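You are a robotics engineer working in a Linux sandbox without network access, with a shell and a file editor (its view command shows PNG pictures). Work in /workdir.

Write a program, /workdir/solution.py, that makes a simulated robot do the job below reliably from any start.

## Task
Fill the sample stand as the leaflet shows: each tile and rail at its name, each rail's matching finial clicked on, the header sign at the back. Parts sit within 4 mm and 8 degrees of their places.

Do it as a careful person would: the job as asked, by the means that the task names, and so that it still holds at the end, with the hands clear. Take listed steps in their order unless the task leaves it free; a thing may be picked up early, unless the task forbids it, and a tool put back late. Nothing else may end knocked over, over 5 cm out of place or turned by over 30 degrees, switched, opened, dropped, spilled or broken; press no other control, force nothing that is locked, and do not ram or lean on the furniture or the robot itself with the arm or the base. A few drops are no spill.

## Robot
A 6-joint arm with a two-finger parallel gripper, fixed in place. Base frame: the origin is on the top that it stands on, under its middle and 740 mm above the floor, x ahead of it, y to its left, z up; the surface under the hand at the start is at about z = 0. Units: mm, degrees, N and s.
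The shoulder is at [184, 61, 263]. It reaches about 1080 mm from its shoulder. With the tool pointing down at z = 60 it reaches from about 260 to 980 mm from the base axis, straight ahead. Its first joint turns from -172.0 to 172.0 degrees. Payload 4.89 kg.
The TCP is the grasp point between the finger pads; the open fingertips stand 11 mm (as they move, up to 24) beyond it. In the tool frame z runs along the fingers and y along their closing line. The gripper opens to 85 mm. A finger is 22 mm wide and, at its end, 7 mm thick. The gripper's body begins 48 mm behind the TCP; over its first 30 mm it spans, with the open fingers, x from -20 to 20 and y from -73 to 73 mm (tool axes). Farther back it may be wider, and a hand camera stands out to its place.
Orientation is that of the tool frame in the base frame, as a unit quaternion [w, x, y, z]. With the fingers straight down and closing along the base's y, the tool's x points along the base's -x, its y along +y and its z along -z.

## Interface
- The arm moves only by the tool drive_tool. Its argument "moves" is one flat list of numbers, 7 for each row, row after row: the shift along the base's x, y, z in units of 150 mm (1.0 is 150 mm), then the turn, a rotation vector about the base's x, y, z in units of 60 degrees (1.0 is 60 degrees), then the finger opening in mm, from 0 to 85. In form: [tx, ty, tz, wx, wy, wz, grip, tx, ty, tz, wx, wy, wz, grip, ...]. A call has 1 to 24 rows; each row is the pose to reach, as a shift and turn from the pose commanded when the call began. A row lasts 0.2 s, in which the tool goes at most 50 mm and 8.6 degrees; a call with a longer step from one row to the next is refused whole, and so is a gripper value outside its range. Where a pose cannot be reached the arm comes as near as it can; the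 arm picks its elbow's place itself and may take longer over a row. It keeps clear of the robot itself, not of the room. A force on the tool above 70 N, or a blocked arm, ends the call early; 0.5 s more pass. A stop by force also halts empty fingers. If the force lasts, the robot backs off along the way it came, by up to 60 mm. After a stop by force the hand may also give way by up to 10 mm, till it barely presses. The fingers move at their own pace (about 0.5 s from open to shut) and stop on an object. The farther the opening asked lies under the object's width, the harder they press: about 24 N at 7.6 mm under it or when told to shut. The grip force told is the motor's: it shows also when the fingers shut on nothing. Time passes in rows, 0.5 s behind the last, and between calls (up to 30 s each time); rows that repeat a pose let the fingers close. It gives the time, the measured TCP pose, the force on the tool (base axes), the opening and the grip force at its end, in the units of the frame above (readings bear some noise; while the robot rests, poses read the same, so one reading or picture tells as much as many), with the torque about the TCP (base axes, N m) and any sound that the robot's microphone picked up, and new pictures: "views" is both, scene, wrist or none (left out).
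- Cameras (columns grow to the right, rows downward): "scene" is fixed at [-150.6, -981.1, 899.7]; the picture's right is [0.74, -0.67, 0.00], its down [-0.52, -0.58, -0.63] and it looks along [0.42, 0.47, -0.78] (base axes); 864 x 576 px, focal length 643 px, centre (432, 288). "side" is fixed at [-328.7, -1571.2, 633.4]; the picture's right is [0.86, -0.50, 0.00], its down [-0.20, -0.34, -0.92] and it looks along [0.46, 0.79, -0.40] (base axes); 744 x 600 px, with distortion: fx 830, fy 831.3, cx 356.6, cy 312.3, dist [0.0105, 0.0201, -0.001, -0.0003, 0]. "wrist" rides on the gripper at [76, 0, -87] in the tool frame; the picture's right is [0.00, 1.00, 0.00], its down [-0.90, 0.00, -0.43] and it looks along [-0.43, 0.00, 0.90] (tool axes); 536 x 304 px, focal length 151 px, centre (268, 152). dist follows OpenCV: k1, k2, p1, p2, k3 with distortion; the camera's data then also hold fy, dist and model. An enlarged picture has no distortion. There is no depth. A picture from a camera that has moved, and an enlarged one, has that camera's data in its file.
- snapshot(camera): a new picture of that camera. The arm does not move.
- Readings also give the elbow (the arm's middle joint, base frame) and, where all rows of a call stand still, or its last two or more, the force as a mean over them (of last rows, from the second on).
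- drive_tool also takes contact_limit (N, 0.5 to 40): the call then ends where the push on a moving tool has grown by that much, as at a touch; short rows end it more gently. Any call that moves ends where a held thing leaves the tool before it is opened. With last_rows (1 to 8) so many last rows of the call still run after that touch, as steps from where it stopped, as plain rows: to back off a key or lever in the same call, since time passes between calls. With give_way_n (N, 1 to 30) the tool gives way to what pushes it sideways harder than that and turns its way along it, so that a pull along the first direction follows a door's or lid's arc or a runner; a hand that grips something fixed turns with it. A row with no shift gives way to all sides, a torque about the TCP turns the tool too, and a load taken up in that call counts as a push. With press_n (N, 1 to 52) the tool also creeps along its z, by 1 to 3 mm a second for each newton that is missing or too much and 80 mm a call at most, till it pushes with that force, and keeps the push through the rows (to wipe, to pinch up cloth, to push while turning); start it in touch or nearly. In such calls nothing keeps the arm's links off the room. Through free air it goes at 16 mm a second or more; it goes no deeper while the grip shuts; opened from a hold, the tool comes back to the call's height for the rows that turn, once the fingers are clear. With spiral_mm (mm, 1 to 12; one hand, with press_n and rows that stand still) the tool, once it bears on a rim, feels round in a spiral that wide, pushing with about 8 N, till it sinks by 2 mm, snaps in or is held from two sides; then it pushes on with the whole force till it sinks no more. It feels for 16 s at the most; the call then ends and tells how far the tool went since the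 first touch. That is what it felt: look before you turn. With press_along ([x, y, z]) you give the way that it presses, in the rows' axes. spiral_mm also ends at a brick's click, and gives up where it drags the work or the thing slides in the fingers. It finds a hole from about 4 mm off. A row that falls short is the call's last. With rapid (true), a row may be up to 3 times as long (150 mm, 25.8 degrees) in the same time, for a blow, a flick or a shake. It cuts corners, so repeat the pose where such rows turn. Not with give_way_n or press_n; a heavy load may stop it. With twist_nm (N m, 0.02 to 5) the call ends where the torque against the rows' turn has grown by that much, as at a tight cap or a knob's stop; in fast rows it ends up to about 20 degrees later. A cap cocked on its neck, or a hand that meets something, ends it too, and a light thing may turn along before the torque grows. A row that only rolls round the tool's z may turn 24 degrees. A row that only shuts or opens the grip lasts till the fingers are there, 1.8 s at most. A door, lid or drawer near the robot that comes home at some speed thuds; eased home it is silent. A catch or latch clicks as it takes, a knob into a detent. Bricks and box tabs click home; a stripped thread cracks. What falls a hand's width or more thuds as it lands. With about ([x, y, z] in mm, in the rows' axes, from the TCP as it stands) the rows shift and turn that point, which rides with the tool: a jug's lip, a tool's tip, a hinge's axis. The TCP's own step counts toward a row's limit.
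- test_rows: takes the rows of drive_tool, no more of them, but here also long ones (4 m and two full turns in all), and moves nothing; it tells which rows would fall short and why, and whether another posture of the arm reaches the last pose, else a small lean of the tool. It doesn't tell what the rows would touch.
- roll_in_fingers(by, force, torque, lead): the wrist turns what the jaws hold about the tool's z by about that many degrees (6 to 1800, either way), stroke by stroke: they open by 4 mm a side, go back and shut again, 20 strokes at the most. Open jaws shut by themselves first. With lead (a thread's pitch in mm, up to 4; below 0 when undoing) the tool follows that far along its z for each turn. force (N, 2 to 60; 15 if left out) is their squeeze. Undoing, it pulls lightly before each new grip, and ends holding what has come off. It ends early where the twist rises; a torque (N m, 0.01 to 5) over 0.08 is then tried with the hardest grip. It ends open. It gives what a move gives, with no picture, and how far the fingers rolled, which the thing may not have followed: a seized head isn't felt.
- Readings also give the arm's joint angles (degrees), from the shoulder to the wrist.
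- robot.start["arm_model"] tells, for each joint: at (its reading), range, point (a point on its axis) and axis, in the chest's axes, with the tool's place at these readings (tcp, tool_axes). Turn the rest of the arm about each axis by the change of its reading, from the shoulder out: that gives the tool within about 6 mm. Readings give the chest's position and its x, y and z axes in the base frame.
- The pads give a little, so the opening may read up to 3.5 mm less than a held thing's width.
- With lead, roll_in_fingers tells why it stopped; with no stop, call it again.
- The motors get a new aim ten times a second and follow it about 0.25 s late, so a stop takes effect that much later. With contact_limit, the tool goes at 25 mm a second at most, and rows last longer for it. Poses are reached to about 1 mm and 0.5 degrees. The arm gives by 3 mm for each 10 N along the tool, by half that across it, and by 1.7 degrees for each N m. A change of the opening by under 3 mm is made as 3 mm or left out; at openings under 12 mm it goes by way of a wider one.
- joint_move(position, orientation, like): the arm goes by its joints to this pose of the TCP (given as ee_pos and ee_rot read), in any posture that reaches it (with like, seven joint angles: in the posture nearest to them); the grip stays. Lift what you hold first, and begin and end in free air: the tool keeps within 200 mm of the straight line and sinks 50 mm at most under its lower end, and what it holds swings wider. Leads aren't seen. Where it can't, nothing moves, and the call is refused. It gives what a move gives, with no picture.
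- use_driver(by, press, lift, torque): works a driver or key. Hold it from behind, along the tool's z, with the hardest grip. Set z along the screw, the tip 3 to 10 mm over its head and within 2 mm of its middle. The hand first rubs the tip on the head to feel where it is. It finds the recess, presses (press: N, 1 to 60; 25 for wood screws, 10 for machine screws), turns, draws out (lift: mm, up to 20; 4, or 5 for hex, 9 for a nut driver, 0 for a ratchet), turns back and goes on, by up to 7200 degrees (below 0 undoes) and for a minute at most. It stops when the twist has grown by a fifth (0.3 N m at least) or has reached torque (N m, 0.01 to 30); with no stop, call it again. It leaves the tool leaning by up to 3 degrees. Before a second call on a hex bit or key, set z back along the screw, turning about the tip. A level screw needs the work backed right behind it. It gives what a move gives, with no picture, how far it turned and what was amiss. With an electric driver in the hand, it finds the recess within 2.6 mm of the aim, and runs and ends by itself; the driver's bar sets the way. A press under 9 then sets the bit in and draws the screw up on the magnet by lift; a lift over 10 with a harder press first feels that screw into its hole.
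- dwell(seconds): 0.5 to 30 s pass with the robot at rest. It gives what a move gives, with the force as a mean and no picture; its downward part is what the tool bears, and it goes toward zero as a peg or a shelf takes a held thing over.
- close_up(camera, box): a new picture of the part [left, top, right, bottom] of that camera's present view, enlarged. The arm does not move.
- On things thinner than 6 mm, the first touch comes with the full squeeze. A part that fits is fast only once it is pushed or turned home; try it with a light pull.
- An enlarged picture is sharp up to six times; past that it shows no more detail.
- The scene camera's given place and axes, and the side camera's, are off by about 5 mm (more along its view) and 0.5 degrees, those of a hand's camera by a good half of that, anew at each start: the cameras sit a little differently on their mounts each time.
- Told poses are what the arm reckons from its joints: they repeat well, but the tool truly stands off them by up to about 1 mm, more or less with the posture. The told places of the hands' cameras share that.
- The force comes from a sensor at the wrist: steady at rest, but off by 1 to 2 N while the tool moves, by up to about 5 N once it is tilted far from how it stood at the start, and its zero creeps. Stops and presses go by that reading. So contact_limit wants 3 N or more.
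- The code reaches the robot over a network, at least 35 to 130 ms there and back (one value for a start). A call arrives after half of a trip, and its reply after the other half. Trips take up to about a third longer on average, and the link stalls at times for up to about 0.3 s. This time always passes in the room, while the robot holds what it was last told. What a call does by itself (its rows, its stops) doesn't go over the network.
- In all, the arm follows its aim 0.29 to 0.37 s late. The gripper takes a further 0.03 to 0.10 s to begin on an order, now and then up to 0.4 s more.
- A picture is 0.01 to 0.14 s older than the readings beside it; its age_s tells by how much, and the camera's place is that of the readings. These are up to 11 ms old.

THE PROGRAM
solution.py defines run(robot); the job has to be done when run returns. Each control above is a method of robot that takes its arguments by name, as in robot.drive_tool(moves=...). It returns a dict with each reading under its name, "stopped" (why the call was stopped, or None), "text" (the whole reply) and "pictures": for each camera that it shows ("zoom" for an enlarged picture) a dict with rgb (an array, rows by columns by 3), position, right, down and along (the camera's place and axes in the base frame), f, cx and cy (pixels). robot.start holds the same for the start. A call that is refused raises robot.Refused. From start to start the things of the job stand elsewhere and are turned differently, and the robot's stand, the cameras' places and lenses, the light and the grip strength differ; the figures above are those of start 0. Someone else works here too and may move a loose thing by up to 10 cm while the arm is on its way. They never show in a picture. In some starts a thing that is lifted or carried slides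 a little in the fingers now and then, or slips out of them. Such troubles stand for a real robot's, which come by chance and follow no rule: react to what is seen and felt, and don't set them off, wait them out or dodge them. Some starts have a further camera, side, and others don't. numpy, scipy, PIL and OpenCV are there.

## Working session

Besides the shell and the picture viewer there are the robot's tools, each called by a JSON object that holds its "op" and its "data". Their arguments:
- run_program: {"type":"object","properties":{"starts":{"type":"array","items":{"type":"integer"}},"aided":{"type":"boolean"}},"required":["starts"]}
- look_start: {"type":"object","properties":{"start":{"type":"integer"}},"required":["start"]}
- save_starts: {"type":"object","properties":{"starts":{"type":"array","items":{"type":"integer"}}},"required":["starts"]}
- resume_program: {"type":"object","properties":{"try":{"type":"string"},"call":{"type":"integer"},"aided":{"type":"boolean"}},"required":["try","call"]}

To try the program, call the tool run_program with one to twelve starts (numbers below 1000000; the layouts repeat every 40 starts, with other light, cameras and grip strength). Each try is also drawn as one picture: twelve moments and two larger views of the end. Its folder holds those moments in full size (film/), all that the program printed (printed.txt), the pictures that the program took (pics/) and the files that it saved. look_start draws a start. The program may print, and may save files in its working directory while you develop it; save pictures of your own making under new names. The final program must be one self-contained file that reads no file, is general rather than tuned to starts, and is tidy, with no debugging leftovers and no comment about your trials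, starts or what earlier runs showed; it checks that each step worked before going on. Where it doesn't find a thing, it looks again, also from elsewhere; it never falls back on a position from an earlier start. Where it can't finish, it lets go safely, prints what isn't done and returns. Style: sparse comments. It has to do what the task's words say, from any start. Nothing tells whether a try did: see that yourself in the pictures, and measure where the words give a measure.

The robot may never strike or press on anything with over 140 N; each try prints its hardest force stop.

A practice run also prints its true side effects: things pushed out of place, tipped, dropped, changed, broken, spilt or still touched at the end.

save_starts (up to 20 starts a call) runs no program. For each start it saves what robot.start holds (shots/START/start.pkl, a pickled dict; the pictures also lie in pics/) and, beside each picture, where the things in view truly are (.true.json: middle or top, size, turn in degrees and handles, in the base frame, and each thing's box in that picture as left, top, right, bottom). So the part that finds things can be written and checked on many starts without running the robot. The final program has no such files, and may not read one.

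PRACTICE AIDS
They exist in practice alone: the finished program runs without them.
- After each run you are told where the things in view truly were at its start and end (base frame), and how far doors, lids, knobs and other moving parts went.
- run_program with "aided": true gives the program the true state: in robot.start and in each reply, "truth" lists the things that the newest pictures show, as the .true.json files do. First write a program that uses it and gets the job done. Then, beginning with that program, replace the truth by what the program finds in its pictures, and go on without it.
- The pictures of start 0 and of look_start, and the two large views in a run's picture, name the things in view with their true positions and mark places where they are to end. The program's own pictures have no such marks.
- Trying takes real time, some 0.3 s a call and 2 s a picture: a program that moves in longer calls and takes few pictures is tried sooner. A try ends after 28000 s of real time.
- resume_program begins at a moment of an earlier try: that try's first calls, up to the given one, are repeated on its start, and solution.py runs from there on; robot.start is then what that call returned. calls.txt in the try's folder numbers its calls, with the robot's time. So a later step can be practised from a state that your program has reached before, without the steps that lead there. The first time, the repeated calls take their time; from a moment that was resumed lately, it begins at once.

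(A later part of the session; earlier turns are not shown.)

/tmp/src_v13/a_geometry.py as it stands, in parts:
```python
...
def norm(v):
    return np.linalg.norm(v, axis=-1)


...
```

{"op": "run_program", "data": {"starts": [273,274,275,276,277,278,279,280,281,282,283,284]}}

```text
start 273: the program ran to its end; ended at 680 s after 447 calls; force stops 0; side effects: none; picture: runs/042_start273/film.png
truly, at the start (base frame, mm): sample stand middle [524.0, -310.0, 45.0], turned -178.0 degrees; blue enamel tile middle [777.0, -305.0, 47.0], turned 180.0 degrees; red enamel tile middle [873.0, -365.0, 47.0], turned 180.0 degrees; cream enamel tile middle [777.0, -245.0, 47.0], turned 180.0 degrees; green enamel tile middle [873.0, -245.0, 47.0], turned 180.0 degrees; black enamel tile middle [777.0, -365.0, 47.0], turned 180.0 degrees; yellow enamel tile middle [873.0, -305.0, 47.0], turned 180.0 degrees; header sign middle [825.0, -420.0, 49.0], turned 180.0 degrees; brass rail sample middle [230.0, -370.0, 56.0], turned -180.0 degrees; copper rail sample middle [175.0, -370.0, 56.0], turned -180.0 degrees; nickel rail sample middle [285.0, -370.0, 56.0], turned -180.0 degrees; brass finial middle [69.0, -379.0, 16.0], turned -4.0 degrees; copper finial middle [322.0, -290.0, 25.0], turned 15.0 degrees; nickel finial middle [257.0, -227.0, 25.0], turned 58.0 degrees; rail board middle [230.0, -320.0, 15.0], turned 180.0 degrees; stand leaflet middle [230.0, -563.0, 133.0], turned -177.0 degrees
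truly, at the end (base frame, mm): sample stand middle [524.0, -310.0, 45.0], turned -178.0 degrees; blue enamel tile middle [647.0, -255.0, 46.0], turned -178.0 degrees; red enamel tile middle [577.0, -257.0, 46.0], turned -178.0 degrees; cream enamel tile middle [507.0, -259.0, 46.0], turned -178.0 degrees; green enamel tile middle [649.0, -310.0, 70.0], turned -178.0 degrees; black enamel tile middle [579.0, -312.0, 70.0], turned -178.0 degrees; yellow enamel tile middle [509.0, -315.0, 70.0], turned -178.0 degrees; header sign middle [581.0, -368.0, 112.0], turned -178.0 degrees; brass rail sample middle [407.0, -259.0, 55.0], turned -169.0 degrees; copper rail sample middle [409.0, -314.0, 55.0], turned -178.0 degrees; nickel rail sample middle [411.0, -368.0, 55.0], turned -178.0 degrees; brass finial middle [407.0, -259.0, 106.0], turned -13.0 degrees; copper finial middle [409.0, -314.0, 106.0], turned -4.0 degrees; nickel finial middle [411.0, -368.0, 106.0], turned 78.0 degrees; rail board middle [230.0, -320.0, 15.0], turned 180.0 degrees; stand leaflet middle [230.0, -563.0, 133.0], turned -177.0 degrees
brass rail: it slid to the fingertips
The stand is filled.

start 274: the program ran to its end; ended at 645 s after 409 calls; force stops 0; side effects: none; picture: runs/042_start274/film.png
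truly, at the start (base frame, mm): sample stand middle [521.0, -212.0, 45.0], turned -180.0 degrees; blue enamel tile middle [777.0, -205.0, 47.0], turned 180.0 degrees; red enamel tile middle [873.0, -265.0, 47.0], turned 180.0 degrees; cream enamel tile middle [777.0, -145.0, 47.0], turned 180.0 degrees; green enamel tile middle [873.0, -145.0, 47.0], turned 180.0 degrees; black enamel tile middle [777.0, -265.0, 47.0], turned 180.0 degrees; yellow enamel tile middle [873.0, -205.0, 47.0], turned 180.0 degrees; header sign middle [825.0, -320.0, 49.0], turned 180.0 degrees; brass rail sample middle [217.0, -264.0, 56.0], turned 177.0 degrees; copper rail sample middle [162.0, -261.0, 56.0], turned 177.0 degrees; nickel rail sample middle [272.0, -267.0, 56.0], turned 177.0 degrees; brass finial middle [167.0, -166.0, 25.0], turned -3.0 degrees; copper finial middle [365.0, 5.0, 16.0], turned 134.0 degrees; nickel finial middle [209.0, -165.0, 25.0], turned 172.0 degrees; rail board middle [219.0, -214.0, 15.0], turned 177.0 degrees; tile board middle [825.0, -220.0, 14.0], turned 180.0 degrees
truly, at the end (base frame, mm): sample stand middle [521.0, -212.0, 45.0], turned -180.0 degrees; blue enamel tile middle [646.0, -161.0, 46.0], turned -180.0 degrees; red enamel tile middle [576.0, -161.0, 46.0], turned -179.0 degrees; cream enamel tile middle [506.0, -161.0, 46.0], turned -180.0 degrees; green enamel tile middle [646.0, -216.0, 70.0], turned -180.0 degrees; black enamel tile middle [576.0, -216.0, 70.0], turned -180.0 degrees; yellow enamel tile middle [506.0, -216.0, 70.0], turned -180.0 degrees; header sign middle [577.0, -272.0, 112.0], turned -180.0 degrees; brass rail sample middle [406.0, -159.0, 55.0], turned -179.0 degrees; copper rail sample middle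 [406.0, -213.0, 55.0], turned -180.0 degrees; nickel rail sample middle [406.0, -267.0, 55.0], turned -180.0 degrees; brass finial middle [406.0, -159.0, 106.0], turned -54.0 degrees; copper finial middle [406.0, -213.0, 106.0], turned 119.0 degrees; nickel finial middle [406.0, -267.0, 106.0], turned 146.0 degrees; tile board middle [825.0, -220.0, 14.0], turned -180.0 degrees; rail board middle [219.0, -214.0, 15.0], turned 177.0 degrees
The stand is filled.

start 275: the program ran to its end; ended at 735 s after 645 calls; force stops 0; side effects: none; picture: runs/042_start275/film.png
truly, at the start (base frame, mm): sample stand middle [314.0, 418.0, 45.0], turned -93.0 degrees; blue enamel tile middle [305.0, 677.0, 47.0], turned -90.0 degrees; red enamel tile middle [365.0, 773.0, 47.0], turned -90.0 degrees; cream enamel tile middle [245.0, 677.0, 47.0], turned -90.0 degrees; green enamel tile middle [245.0, 773.0, 47.0], turned -90.0 degrees; black enamel tile middle [365.0, 677.0, 47.0], turned -90.0 degrees; yellow enamel tile middle [305.0, 773.0, 47.0], turned -90.0 degrees; header sign middle [420.0, 725.0, 49.0], turned -90.0 degrees; brass rail sample middle [391.0, 131.0, 56.0], turned -83.0 degrees; copper rail sample middle [398.0, 77.0, 56.0], turned -83.0 degrees; nickel rail sample middle [384.0, 186.0, 56.0], turned -83.0 degrees; brass finial middle [367.0, -57.0, 16.0], turned 17.0 degrees; copper finial middle [290.0, 174.0, 25.0], turned 97.0 degrees; nickel finial middle [98.0, 186.0, 16.0], turned 163.0 degrees; tile board middle [320.0, 725.0, 14.0], turned -90.0 degrees
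truly, at the end (base frame, mm): sample stand middle [314.0, 418.0, 45.0], turned -93.0 degrees; blue enamel tile middle [269.0, 545.0, 46.0], turned -93.0 degrees; red enamel tile middle [266.0, 475.0, 46.0], turned -93.0 degrees; cream enamel tile middle [262.0, 406.0, 46.0], turned -93.0 degrees; green enamel tile middle [323.0, 543.0, 70.0], turned -92.0 degrees; black enamel tile middle [321.0, 472.0, 70.0], turned -92.0 degrees; yellow enamel tile middle [317.0, 403.0, 70.0], turned -93.0 degrees; header sign middle [375.0, 471.0, 112.0], turned -93.0 degrees; brass rail sample middle [254.0, 305.0, 55.0], turned -93.0 degrees; copper rail sample middle [308.0, 303.0, 55.0], turned -94.0 degrees; nickel rail sample middle [362.0, 300.0, 55.0], turned -93.0 degrees; brass finial middle [254.0, 305.0, 106.0], turned 88.0 degrees; copper finial middle [308.0, 303.0, 106.0], turned 108.0 degrees; nickel finial middle [362.0, 300.0, 106.0], turned -115.0 degrees; rail board middle [342.0, 125.0, 15.0], turned -83.0 degrees; stand leaflet middle [575.0, 150.0, 133.0], turned -90.0 degrees
The stand is filled.

start 276: the program ran to its end; ended at 615 s after 422 calls; force stops 0; side effects: none; picture: runs/042_start276/film.png
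truly, at the start (base frame, mm): sample stand middle [470.0, -300.0, 45.0], turned -180.0 degrees; blue enamel tile middle [727.0, -305.0, 47.0], turned 180.0 degrees; red enamel tile middle [823.0, -365.0, 47.0], turned 180.0 degrees; cream enamel tile middle [727.0, -245.0, 47.0], turned 180.0 degrees; green enamel tile middle [823.0, -245.0, 47.0], turned 180.0 degrees; black enamel tile middle [727.0, -365.0, 47.0], turned 180.0 degrees; yellow enamel tile middle [823.0, -305.0, 47.0], turned 180.0 degrees; header sign middle [775.0, -420.0, 49.0], turned 180.0 degrees; brass rail sample middle [180.0, -366.0, 56.0], turned 178.0 degrees; copper rail sample middle [125.0, -364.0, 56.0], turned 178.0 degrees; nickel rail sample middle [235.0, -368.0, 56.0], turned 178.0 degrees; brass finial middle [105.0, -274.0, 25.0], turned 127.0 degrees; copper finial middle [301.0, -143.0, 16.0], turned -46.0 degrees; nickel finial middle [165.0, -275.0, 25.0], turned -171.0 degrees
truly, at the end (base frame, mm): sample stand middle [470.0, -300.0, 45.0], turned -180.0 degrees; blue enamel tile middle [595.0, -249.0, 46.0], turned 180.0 degrees; red enamel tile middle [525.0, -249.0, 46.0], turned 180.0 degrees; cream enamel tile middle [455.0, -249.0, 46.0], turned -180.0 degrees; green enamel tile middle [595.0, -304.0, 70.0], turned 180.0 degrees; black enamel tile middle [525.0, -304.0, 70.0], turned 180.0 degrees; yellow enamel tile middle [455.0, -304.0, 70.0], turned 180.0 degrees; header sign middle [525.0, -360.0, 112.0], turned -180.0 degrees; brass rail sample middle [355.0, -246.0, 55.0], turned 180.0 degrees; copper rail sample middle [355.0, -300.0, 55.0], turned -180.0 degrees; nickel rail sample middle [355.0, -354.0, 55.0], turned -180.0 degrees; brass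 finial middle [355.0, -246.0, 106.0], turned 121.0 degrees; copper finial middle [355.0, -300.0, 106.0], turned -51.0 degrees; nickel finial middle [355.0, -354.0, 106.0], turned -133.0 degrees; tile board middle [775.0, -320.0, 14.0], turned 180.0 degrees; rail board middle [181.0, -316.0, 15.0], turned 178.0 degrees
The stand is filled.

start 277: the program ran to its end; ended at 642 s after 407 calls; force stops 0; side effects: none; picture: runs/042_start277/film.png
truly, at the start (base frame, mm): sample stand middle [470.0, -300.0, 45.0], turned -180.0 degrees; blue enamel tile middle [720.0, -316.0, 47.0], turned 177.0 degrees; red enamel tile middle [813.0, -380.0, 47.0], turned 177.0 degrees; cream enamel tile middle [722.0, -256.0, 47.0], turned 177.0 degrees; green enamel tile middle [818.0, -260.0, 47.0], turned 177.0 degrees; black enamel tile middle [717.0, -376.0, 47.0], turned 177.0 degrees; yellow enamel tile middle [816.0, -320.0, 47.0], turned 177.0 degrees; header sign middle [762.0, -433.0, 49.0], turned 177.0 degrees; brass rail sample middle [180.0, -370.0, 56.0], turned -180.0 degrees; copper rail sample middle [125.0, -370.0, 56.0], turned -180.0 degrees; nickel rail sample middle [235.0, -370.0, 56.0], turned -180.0 degrees; brass finial middle [-18.0, -320.0, 16.0], turned 112.0 degrees; copper finial middle [244.0, -227.0, 25.0], turned -109.0 degrees; nickel finial middle [183.0, -228.0, 25.0], turned 127.0 degrees; stand leaflet middle [220.0, -561.0, 133.0], turned -176.0 degrees; rail board middle [180.0, -320.0, 15.0], turned 180.0 degrees
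truly, at the end (base frame, mm): sample stand middle [470.0, -300.0, 45.0], turned 180.0 degrees; blue enamel tile middle [595.0, -249.0, 46.0], turned -180.0 degrees; red enamel tile middle [525.0, -249.0, 46.0], turned 179.0 degrees; cream enamel tile middle [455.0, -249.0, 46.0], turned 180.0 degrees; green enamel tile middle [595.0, -304.0, 70.0], turned 179.0 degrees; black enamel tile middle [525.0, -304.0, 70.0], turned 180.0 degrees; yellow enamel tile middle [455.0, -304.0, 70.0], turned 180.0 degrees; header sign middle [525.0, -360.0, 112.0], turned 180.0 degrees; brass rail sample middle [355.0, -246.0, 55.0], turned -179.0 degrees; copper rail sample middle [355.0, -300.0, 55.0], turned -179.0 degrees; nickel rail sample middle [355.0, -354.0, 55.0], turned -180.0 degrees; brass finial middle [355.0, -246.0, 106.0], turned 73.0 degrees; copper finial middle [355.0, -300.0, 106.0], turned -82.0 degrees; nickel finial middle [355.0, -354.0, 106.0], turned 163.0 degrees; tile board middle [767.0, -333.0, 14.0], turned 177.0 degrees; rail board middle [180.0, -320.0, 15.0], turned 180.0 degrees
The stand is filled.

start 278: the program ran to its end; ended at 596 s after 389 calls; force stops 0; side effects: none; picture: runs/042_start278/film.png
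truly, at the start (base frame, mm): sample stand middle [311.0, -483.0, 45.0], turned -91.0 degrees; blue enamel tile middle [305.0, -223.0, 47.0], turned -90.0 degrees; red enamel tile middle [365.0, -127.0, 47.0], turned -90.0 degrees; cream enamel tile middle [245.0, -223.0, 47.0], turned -90.0 degrees; green enamel tile middle [245.0, -127.0, 47.0], turned -90.0 degrees; black enamel tile middle [365.0, -223.0, 47.0], turned -90.0 degrees; yellow enamel tile middle [305.0, -127.0, 47.0], turned -90.0 degrees; header sign middle [420.0, -175.0, 49.0], turned -90.0 degrees; brass rail sample middle [370.0, -770.0, 56.0], turned -90.0 degrees; copper rail sample middle [370.0, -825.0, 56.0], turned -90.0 degrees; nickel rail sample middle [370.0, -715.0, 56.0], turned -90.0 degrees; brass finial middle [175.0, -808.0, 16.0], turned -65.0 degrees; copper finial middle [175.0, -753.0, 16.0], turned -136.0 degrees; nickel finial middle [275.0, -770.0, 25.0], turned 90.0 degrees; tile board middle [320.0, -175.0, 14.0], turned -90.0 degrees; stand leaflet middle [560.0, -727.0, 133.0], turned -90.0 degrees
truly, at the end (base frame, mm): sample stand middle [311.0, -483.0, 45.0], turned -91.0 degrees; blue enamel tile middle [261.0, -357.0, 46.0], turned -91.0 degrees; red enamel tile middle [261.0, -427.0, 46.0], turned -91.0 degrees; cream enamel tile middle [260.0, -498.0, 46.0], turned -91.0 degrees; green enamel tile middle [316.0, -359.0, 70.0], turned -90.0 degrees; black enamel tile middle [315.0, -428.0, 70.0], turned -90.0 degrees; yellow enamel tile middle [315.0, -498.0, 70.0], turned -90.0 degrees; header sign middle [371.0, -429.0, 112.0], turned -91.0 degrees; brass rail sample middle [256.0, -597.0, 55.0], turned -92.0 degrees; copper rail sample middle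 [310.0, -598.0, 55.0], turned -90.0 degrees; nickel rail sample middle [364.0, -598.0, 55.0], turned -90.0 degrees; brass finial middle [256.0, -597.0, 106.0], turned -71.0 degrees; copper finial middle [310.0, -598.0, 106.0], turned -121.0 degrees; nickel finial middle [364.0, -598.0, 106.0], turned 105.0 degrees; tile board middle [320.0, -175.0, 14.0], turned -90.0 degrees; rail board middle [320.0, -770.0, 15.0], turned -90.0 degrees
The stand is filled.

start 279: the program ran to its end; ended at 625 s after 390 calls; force stops 0; side effects: none; picture: runs/042_start279/film.png
truly, at the start (base frame, mm): sample stand middle [300.0, -480.0, 45.0], turned -90.0 degrees; blue enamel tile middle [305.0, -223.0, 47.0], turned -90.0 degrees; red enamel tile middle [365.0, -127.0, 47.0], turned -90.0 degrees; cream enamel tile middle [245.0, -223.0, 47.0], turned -90.0 degrees; green enamel tile middle [245.0, -127.0, 47.0], turned -90.0 degrees; black enamel tile middle [365.0, -223.0, 47.0], turned -90.0 degrees; yellow enamel tile middle [305.0, -127.0, 47.0], turned -90.0 degrees; header sign middle [420.0, -175.0, 49.0], turned -90.0 degrees; brass rail sample middle [370.0, -770.0, 56.0], turned -90.0 degrees; copper rail sample middle [370.0, -825.0, 56.0], turned -90.0 degrees; nickel rail sample middle [370.0, -715.0, 56.0], turned -90.0 degrees; brass finial middle [205.0, -905.0, 16.0], turned -61.0 degrees; copper finial middle [254.0, -718.0, 25.0], turned -123.0 degrees; nickel finial middle [207.0, -769.0, 13.0], turned 96.0 degrees
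truly, at the end (base frame, mm): sample stand middle [300.0, -480.0, 45.0], turned -90.0 degrees; blue enamel tile middle [249.0, -355.0, 46.0], turned -90.0 degrees; red enamel tile middle [249.0, -424.0, 46.0], turned -90.0 degrees; cream enamel tile middle [250.0, -495.0, 46.0], turned -90.0 degrees; green enamel tile middle [304.0, -355.0, 70.0], turned -89.0 degrees; black enamel tile middle [305.0, -425.0, 70.0], turned -90.0 degrees; yellow enamel tile middle [305.0, -495.0, 70.0], turned -90.0 degrees; header sign middle [360.0, -425.0, 112.0], turned -90.0 degrees; brass rail sample middle [247.0, -595.0, 55.0], turned -90.0 degrees; copper rail sample middle [300.0, -594.0, 55.0], turned -90.0 degrees; nickel rail sample middle [355.0, -594.0, 55.0], turned -90.0 degrees; brass finial middle [247.0, -595.0, 106.0], turned -61.0 degrees; copper finial middle [300.0, -594.0, 106.0], turned -108.0 degrees; nickel finial middle [355.0, -594.0, 106.0], turned -134.0 degrees; tile board middle [320.0, -175.0, 14.0], turned -90.0 degrees; rail board middle [320.0, -770.0, 15.0], turned -90.0 degrees
The stand is filled.

start 280: the program ran to its end; ended at 598 s after 389 calls; force stops 0; side effects: none; picture: runs/042_start280/film.png
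truly, at the start (base frame, mm): sample stand middle [317.0, -470.0, 45.0], turned -89.0 degrees; blue enamel tile middle [305.0, -223.0, 47.0], turned -90.0 degrees; red enamel tile middle [365.0, -127.0, 47.0], turned -90.0 degrees; cream enamel tile middle [245.0, -223.0, 47.0], turned -90.0 degrees; green enamel tile middle [245.0, -127.0, 47.0], turned -90.0 degrees; black enamel tile middle [365.0, -223.0, 47.0], turned -90.0 degrees; yellow enamel tile middle [305.0, -127.0, 47.0], turned -90.0 degrees; header sign middle [420.0, -175.0, 49.0], turned -90.0 degrees; brass rail sample middle [366.0, -777.0, 56.0], turned -92.0 degrees; copper rail sample middle [364.0, -832.0, 56.0], turned -92.0 degrees; nickel rail sample middle [368.0, -722.0, 56.0], turned -92.0 degrees; brass finial middle [254.0, -909.0, 16.0], turned -146.0 degrees; copper finial middle [179.0, -767.0, 16.0], turned -18.0 degrees; nickel finial middle [236.0, -782.0, 25.0], turned 20.0 degrees; tile board middle [320.0, -175.0, 14.0], turned -90.0 degrees
truly, at the end (base frame, mm): sample stand middle [317.0, -470.0, 45.0], turned -89.0 degrees; blue enamel tile middle [265.0, -345.0, 46.0], turned -89.0 degrees; red enamel tile middle [266.0, -415.0, 46.0], turned -89.0 degrees; cream enamel tile middle [267.0, -485.0, 46.0], turned -89.0 degrees; green enamel tile middle [319.0, -345.0, 70.0], turned -89.0 degrees; black enamel tile middle [321.0, -414.0, 70.0], turned -89.0 degrees; yellow enamel tile middle [321.0, -484.0, 70.0], turned -89.0 degrees; header sign middle [376.0, -414.0, 112.0], turned -89.0 degrees; brass rail sample middle [265.0, -585.0, 55.0], turned -90.0 degrees; copper rail sample middle [319.0, -584.0, 55.0], turned -88.0 degrees; nickel rail sample middle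 [373.0, -583.0, 55.0], turned -89.0 degrees; brass finial middle [265.0, -585.0, 106.0], turned -152.0 degrees; copper finial middle [319.0, -584.0, 106.0], turned -4.0 degrees; nickel finial middle [373.0, -583.0, 106.0], turned 31.0 degrees; tile board middle [320.0, -175.0, 14.0], turned -90.0 degrees; rail board middle [316.0, -775.0, 15.0], turned -92.0 degrees
The stand is filled.

start 281: the program ran to its end; ended at 628 s after 387 calls; force stops 0; side effects: none; picture: runs/042_start281/film.png
truly, at the start (base frame, mm): sample stand middle [520.0, -300.0, 45.0], turned -180.0 degrees; blue enamel tile middle [777.0, -305.0, 47.0], turned 180.0 degrees; red enamel tile middle [873.0, -365.0, 47.0], turned 180.0 degrees; cream enamel tile middle [777.0, -245.0, 47.0], turned 180.0 degrees; green enamel tile middle [873.0, -245.0, 47.0], turned 180.0 degrees; black enamel tile middle [777.0, -365.0, 47.0], turned 180.0 degrees; yellow enamel tile middle [873.0, -305.0, 47.0], turned 180.0 degrees; header sign middle [825.0, -420.0, 49.0], turned 180.0 degrees; brass rail sample middle [230.0, -370.0, 56.0], turned -180.0 degrees; copper rail sample middle [175.0, -370.0, 56.0], turned -180.0 degrees; nickel rail sample middle [285.0, -370.0, 56.0], turned -180.0 degrees; brass finial middle [190.0, -174.0, 16.0], turned -1.0 degrees; copper finial middle [322.0, -175.0, 16.0], turned -79.0 degrees; nickel finial middle [234.0, -231.0, 25.0], turned 24.0 degrees; tile board middle [825.0, -320.0, 14.0], turned 180.0 degrees
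truly, at the end (base frame, mm): sample stand middle [520.0, -300.0, 45.0], turned -180.0 degrees; blue enamel tile middle [645.0, -249.0, 46.0], turned 180.0 degrees; red enamel tile middle [575.0, -249.0, 46.0], turned 180.0 degrees; cream enamel tile middle [505.0, -249.0, 46.0], turned 180.0 degrees; green enamel tile middle [645.0, -304.0, 70.0], turned 180.0 degrees; black enamel tile middle [575.0, -304.0, 70.0], turned 180.0 degrees; yellow enamel tile middle [505.0, -304.0, 70.0], turned 180.0 degrees; header sign middle [576.0, -360.0, 112.0], turned -180.0 degrees; brass rail sample middle [405.0, -246.0, 55.0], turned 180.0 degrees; copper rail sample middle [405.0, -300.0, 55.0], turned -179.0 degrees; nickel rail sample middle [405.0, -354.0, 55.0], turned 180.0 degrees; brass finial middle [405.0, -246.0, 106.0], turned -38.0 degrees; copper finial middle [405.0, -300.0, 106.0], turned -85.0 degrees; nickel finial middle [405.0, -354.0, 106.0], turned 48.0 degrees; tile board middle [825.0, -320.0, 14.0], turned -180.0 degrees; rail board middle [230.0, -320.0, 15.0], turned 180.0 degrees
The stand is filled.

start 282: the program ran to its end; ended at 701 s after 428 calls; force stops 0; side effects: none; picture: runs/042_start282/film.png
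truly, at the start (base frame, mm): sample stand middle [520.0, -300.0, 45.0], turned 180.0 degrees; blue enamel tile middle [773.0, -311.0, 47.0], turned 178.0 degrees; red enamel tile middle [867.0, -374.0, 47.0], turned 178.0 degrees; cream enamel tile middle [776.0, -251.0, 47.0], turned 178.0 degrees; green enamel tile middle [872.0, -254.0, 47.0], turned 178.0 degrees; black enamel tile middle [771.0, -371.0, 47.0], turned 178.0 degrees; yellow enamel tile middle [869.0, -314.0, 47.0], turned 178.0 degrees; header sign middle [817.0, -427.0, 49.0], turned 178.0 degrees; brass rail sample middle [230.0, -370.0, 56.0], turned -180.0 degrees; copper rail sample middle [175.0, -370.0, 56.0], turned -180.0 degrees; nickel rail sample middle [285.0, -370.0, 56.0], turned -180.0 degrees; brass finial middle [175.0, -275.0, 25.0], turned 0.0 degrees; copper finial middle [291.0, -168.0, 16.0], turned 124.0 degrees; nickel finial middle [241.0, -263.0, 25.0], turned -128.0 degrees; stand leaflet middle [231.0, -546.0, 133.0], turned 177.0 degrees; rail board middle [230.0, -320.0, 15.0], turned -180.0 degrees
truly, at the end (base frame, mm): sample stand middle [520.0, -300.0, 45.0], turned 180.0 degrees; blue enamel tile middle [645.0, -249.0, 46.0], turned 180.0 degrees; red enamel tile middle [575.0, -249.0, 46.0], turned 179.0 degrees; cream enamel tile middle [505.0, -249.0, 46.0], turned 180.0 degrees; green enamel tile middle [645.0, -304.0, 70.0], turned -180.0 degrees; black enamel tile middle [575.0, -304.0, 70.0], turned 180.0 degrees; yellow enamel tile middle [505.0, -304.0, 70.0], turned 180.0 degrees; header sign middle [575.0, -360.0, 112.0], turned 180.0 degrees; brass rail sample middle [405.0, -246.0, 55.0], turned -180.0 degrees; copper rail sample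 middle [405.0, -300.0, 55.0], turned -180.0 degrees; nickel rail sample middle [405.0, -354.0, 55.0], turned 180.0 degrees; brass finial middle [405.0, -246.0, 106.0], turned 30.0 degrees; copper finial middle [405.0, -300.0, 106.0], turned 124.0 degrees; nickel finial middle [405.0, -354.0, 106.0], turned -102.0 degrees; tile board middle [821.0, -328.0, 14.0], turned 178.0 degrees; rail board middle [230.0, -320.0, 15.0], turned 180.0 degrees
The stand is filled.

start 283: the program ran to its end; ended at 757 s after 450 calls; force stops 0; side effects: none; picture: runs/042_start283/film.png
truly, at the start (base frame, mm): sample stand middle [525.0, -302.0, 45.0], turned 179.0 degrees; blue enamel tile middle [777.0, -305.0, 47.0], turned 180.0 degrees; red enamel tile middle [873.0, -365.0, 47.0], turned 180.0 degrees; cream enamel tile middle [777.0, -245.0, 47.0], turned 180.0 degrees; green enamel tile middle [873.0, -245.0, 47.0], turned 180.0 degrees; black enamel tile middle [777.0, -365.0, 47.0], turned 180.0 degrees; yellow enamel tile middle [873.0, -305.0, 47.0], turned 180.0 degrees; header sign middle [825.0, -420.0, 49.0], turned 180.0 degrees; brass rail sample middle [230.0, -370.0, 56.0], turned -180.0 degrees; copper rail sample middle [175.0, -370.0, 56.0], turned -180.0 degrees; nickel rail sample middle [285.0, -370.0, 56.0], turned -180.0 degrees; brass finial middle [209.0, -172.0, 16.0], turned -157.0 degrees; copper finial middle [274.0, -226.0, 25.0], turned 73.0 degrees; nickel finial middle [230.0, -275.0, 25.0], turned 0.0 degrees; stand leaflet middle [251.0, -547.0, 133.0], turned 178.0 degrees; rail board middle [230.0, -320.0, 15.0], turned 180.0 degrees
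truly, at the end (base frame, mm): sample stand middle [525.0, -302.0, 45.0], turned 179.0 degrees; blue enamel tile middle [650.0, -252.0, 46.0], turned 179.0 degrees; red enamel tile middle [580.0, -252.0, 46.0], turned 179.0 degrees; cream enamel tile middle [511.0, -251.0, 46.0], turned 179.0 degrees; green enamel tile middle [650.0, -308.0, 70.0], turned 179.0 degrees; black enamel tile middle [580.0, -307.0, 70.0], turned 179.0 degrees; yellow enamel tile middle [510.0, -306.0, 70.0], turned 179.0 degrees; header sign middle [579.0, -362.0, 112.0], turned 179.0 degrees; brass rail sample middle [411.0, -248.0, 55.0], turned -180.0 degrees; copper rail sample middle [410.0, -301.0, 55.0], turned 179.0 degrees; nickel rail sample middle [410.0, -355.0, 55.0], turned 179.0 degrees; brass finial middle [411.0, -248.0, 106.0], turned -172.0 degrees; copper finial middle [410.0, -301.0, 106.0], turned 87.0 degrees; nickel finial middle [410.0, -355.0, 106.0], turned -11.0 degrees; tile board middle [825.0, -320.0, 14.0], turned -180.0 degrees; rail board middle [230.0, -320.0, 15.0], turned -180.0 degrees
The stand is filled.

start 284: the program ran to its end; ended at 637 s after 391 calls; force stops 0; side effects: none; picture: runs/042_start284/film.png
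truly, at the start (base frame, mm): sample stand middle [516.0, -320.0, 45.0], turned -177.0 degrees; blue enamel tile middle [777.0, -305.0, 47.0], turned 180.0 degrees; red enamel tile middle [873.0, -365.0, 47.0], turned 180.0 degrees; cream enamel tile middle [777.0, -245.0, 47.0], turned 180.0 degrees; green enamel tile middle [873.0, -245.0, 47.0], turned 180.0 degrees; black enamel tile middle [777.0, -365.0, 47.0], turned 180.0 degrees; yellow enamel tile middle [873.0, -305.0, 47.0], turned 180.0 degrees; header sign middle [825.0, -420.0, 49.0], turned 180.0 degrees; brass rail sample middle [230.0, -370.0, 56.0], turned -180.0 degrees; copper rail sample middle [175.0, -370.0, 56.0], turned -180.0 degrees; nickel rail sample middle [285.0, -370.0, 56.0], turned -180.0 degrees; brass finial middle [46.0, -319.0, 16.0], turned -7.0 degrees; copper finial middle [344.0, -169.0, 16.0], turned -118.0 degrees; nickel finial middle [224.0, -253.0, 25.0], turned -84.0 degrees; stand leaflet middle [232.0, -559.0, 133.0], turned -176.0 degrees; rail board middle [230.0, -320.0, 15.0], turned 180.0 degrees
truly, at the end (base frame, mm): sample stand middle [516.0, -320.0, 45.0], turned -177.0 degrees; blue enamel tile middle [638.0, -264.0, 46.0], turned -177.0 degrees; red enamel tile middle [569.0, -267.0, 46.0], turned -177.0 degrees; cream enamel tile middle [499.0, -271.0, 46.0], turned -177.0 degrees; green enamel tile middle [641.0, -318.0, 70.0], turned -178.0 degrees; black enamel tile middle [571.0, -322.0, 70.0], turned -178.0 degrees; yellow enamel tile middle [501.0, -325.0, 70.0], turned -177.0 degrees; header sign middle [574.0, -377.0, 112.0], turned -177.0 degrees; brass rail sample middle [399.0, -272.0, 55.0], turned -177.0 degrees; copper rail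 sample middle [401.0, -326.0, 55.0], turned -177.0 degrees; nickel rail sample middle [403.0, -380.0, 55.0], turned -177.0 degrees; brass finial middle [399.0, -272.0, 106.0], turned -44.0 degrees; copper finial middle [401.0, -326.0, 106.0], turned -121.0 degrees; nickel finial middle [403.0, -380.0, 106.0], turned -52.0 degrees; tile board middle [825.0, -320.0, 14.0], turned -180.0 degrees; rail board middle [230.0, -320.0, 15.0], turned -180.0 degrees
The stand is filled.
```

```bash
cd /workdir; ls runs/042_start273 | head -20; ls dev
```

```text
calls.txt
film
film.png
pics
printed.txt
solution.py
base.py
base2.py
build.sh
e1.py
e2.py
e3.py
e4.py
hooks.py
lib.py
m2.py
measure.py
odd.py
raw.py
show.py
sub.py
t_exam.py
t_fin.py
t_fin2.py
t_fit.py
t_fit2.py
t_fit3.py
t_fit4.py
t_jump.py
t_leaf.py
t_leaf2.py
t_leaf3.py
t_plan.py
t_reach.py
t_scan.py
t_search.py
t_sits.py
t_spot.py
tr.sh
util.py
```

View /workdir/runs/042_start273/film.png

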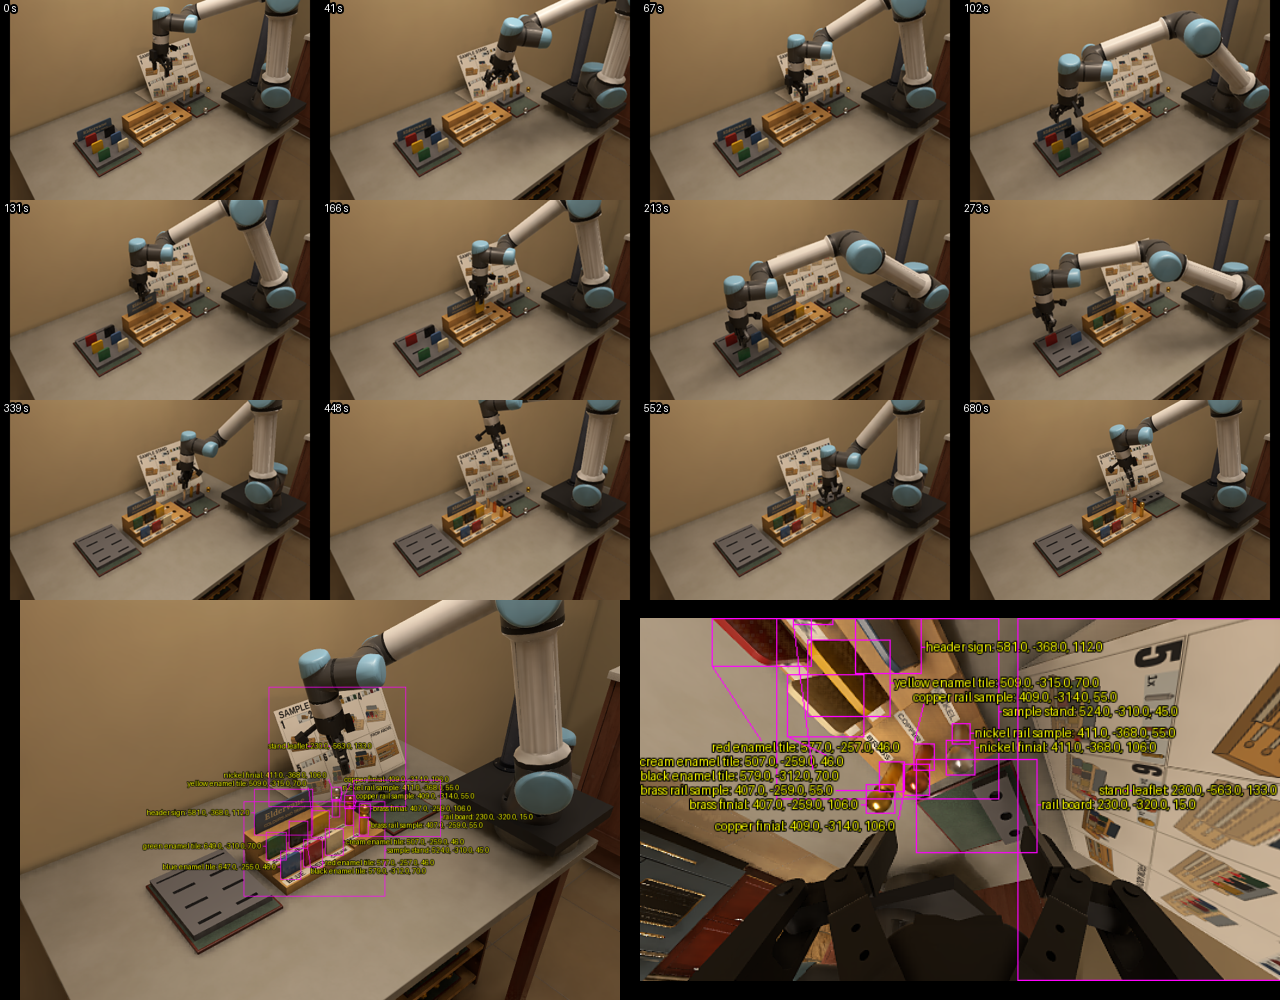

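```bash
cd /workdir; cat > dev/endcheck.py <<'E'
import sys,numpy as np
# rows: start, stand x y yaw, then x y of blue red cream green black yellow sign brass copper nickel
S=np.array([(-125,-51),(-55,-51),(15,-51),(-125,4),(-55,4),(15,4),(-55,60),(115,-54),(115,0),(115,54)],float)
for l in sys.stdin:
    v=np.array(l.split(),float); a=np.radians(v[3]); R=np.array([[np.cos(a),-np.sin(a)],[np.sin(a),np.cos(a)]])
    print(int(v[0]),'worst offset mm',np.linalg.norm(v[4:].reshape(-1,2)-v[1:3]-S@R.T,axis=1).max().round(1))
E
python3 dev/endcheck.py <<'E'
273 524 -310 -178 647 -255 577 -257 507 -259 649 -310 579 -312 509 -315 581 -368 407 -259 409 -314 411 -368
274 521 -212 -180 646 -161 576 -161 506 -161 646 -216 576 -216 506 -216 577 -272 406 -159 406 -213 406 -267
275 314 418 -93 269 545 266 475 262 406 323 543 321 472 317 403 375 471 254 305 308 303 362 300
276 470 -300 180 595 -249 525 -249 455 -249 595 -304 525 -304 455 -304 525 -360 355 -246 355 -300 355 -354
277 470 -300 180 595 -249 525 -249 455 -249 595 -304 525 -304 455 -304 525 -360 355 -246 355 -300 355 -354
278 311 -483 -91 261 -357 261 -427 260 -498 316 -359 315 -428 315 -498 371 -429 256 -597 310 -598 364 -598
279 300 -480 -90 249 -355 249 -424 250 -495 304 -355 305 -425 305 -495 360 -425 247 -595 300 -594 355 -594
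280 317 -470 -89 265 -345 266 -415 267 -485 319 -345 321 -414 321 -484 376 -414 265 -585 319 -584 373 -583
281 520 -300 180 645 -249 575 -249 505 -249 645 -304 575 -304 505 -304 576 -360 405 -246 405 -300 405 -354
282 520 -300 180 645 -249 575 -249 505 -249 645 -304 575 -304 505 -304 575 -360 405 -246 405 -300 405 -354
283 525 -302 179 650 -252 580 -252 511 -251 650 -308 580 -307 510 -306 579 -362 411 -248 410 -301 410 -355
284 516 -320 -177 638 -264 569 -267 499 -271 641 -318 571 -322 501 -325 574 -377 399 -272 401 -326 403 -380
E
```

```text
273 worst offset mm 1.1
274 worst offset mm 1.0
275 worst offset mm 2.2
276 worst offset mm 0.0
277 worst offset mm 0.0
278 worst offset mm 1.5
279 worst offset mm 1.4
280 worst offset mm 1.5
281 worst offset mm 1.0
282 worst offset mm 0.0
283 worst offset mm 2.0
284 worst offset mm 1.5
```

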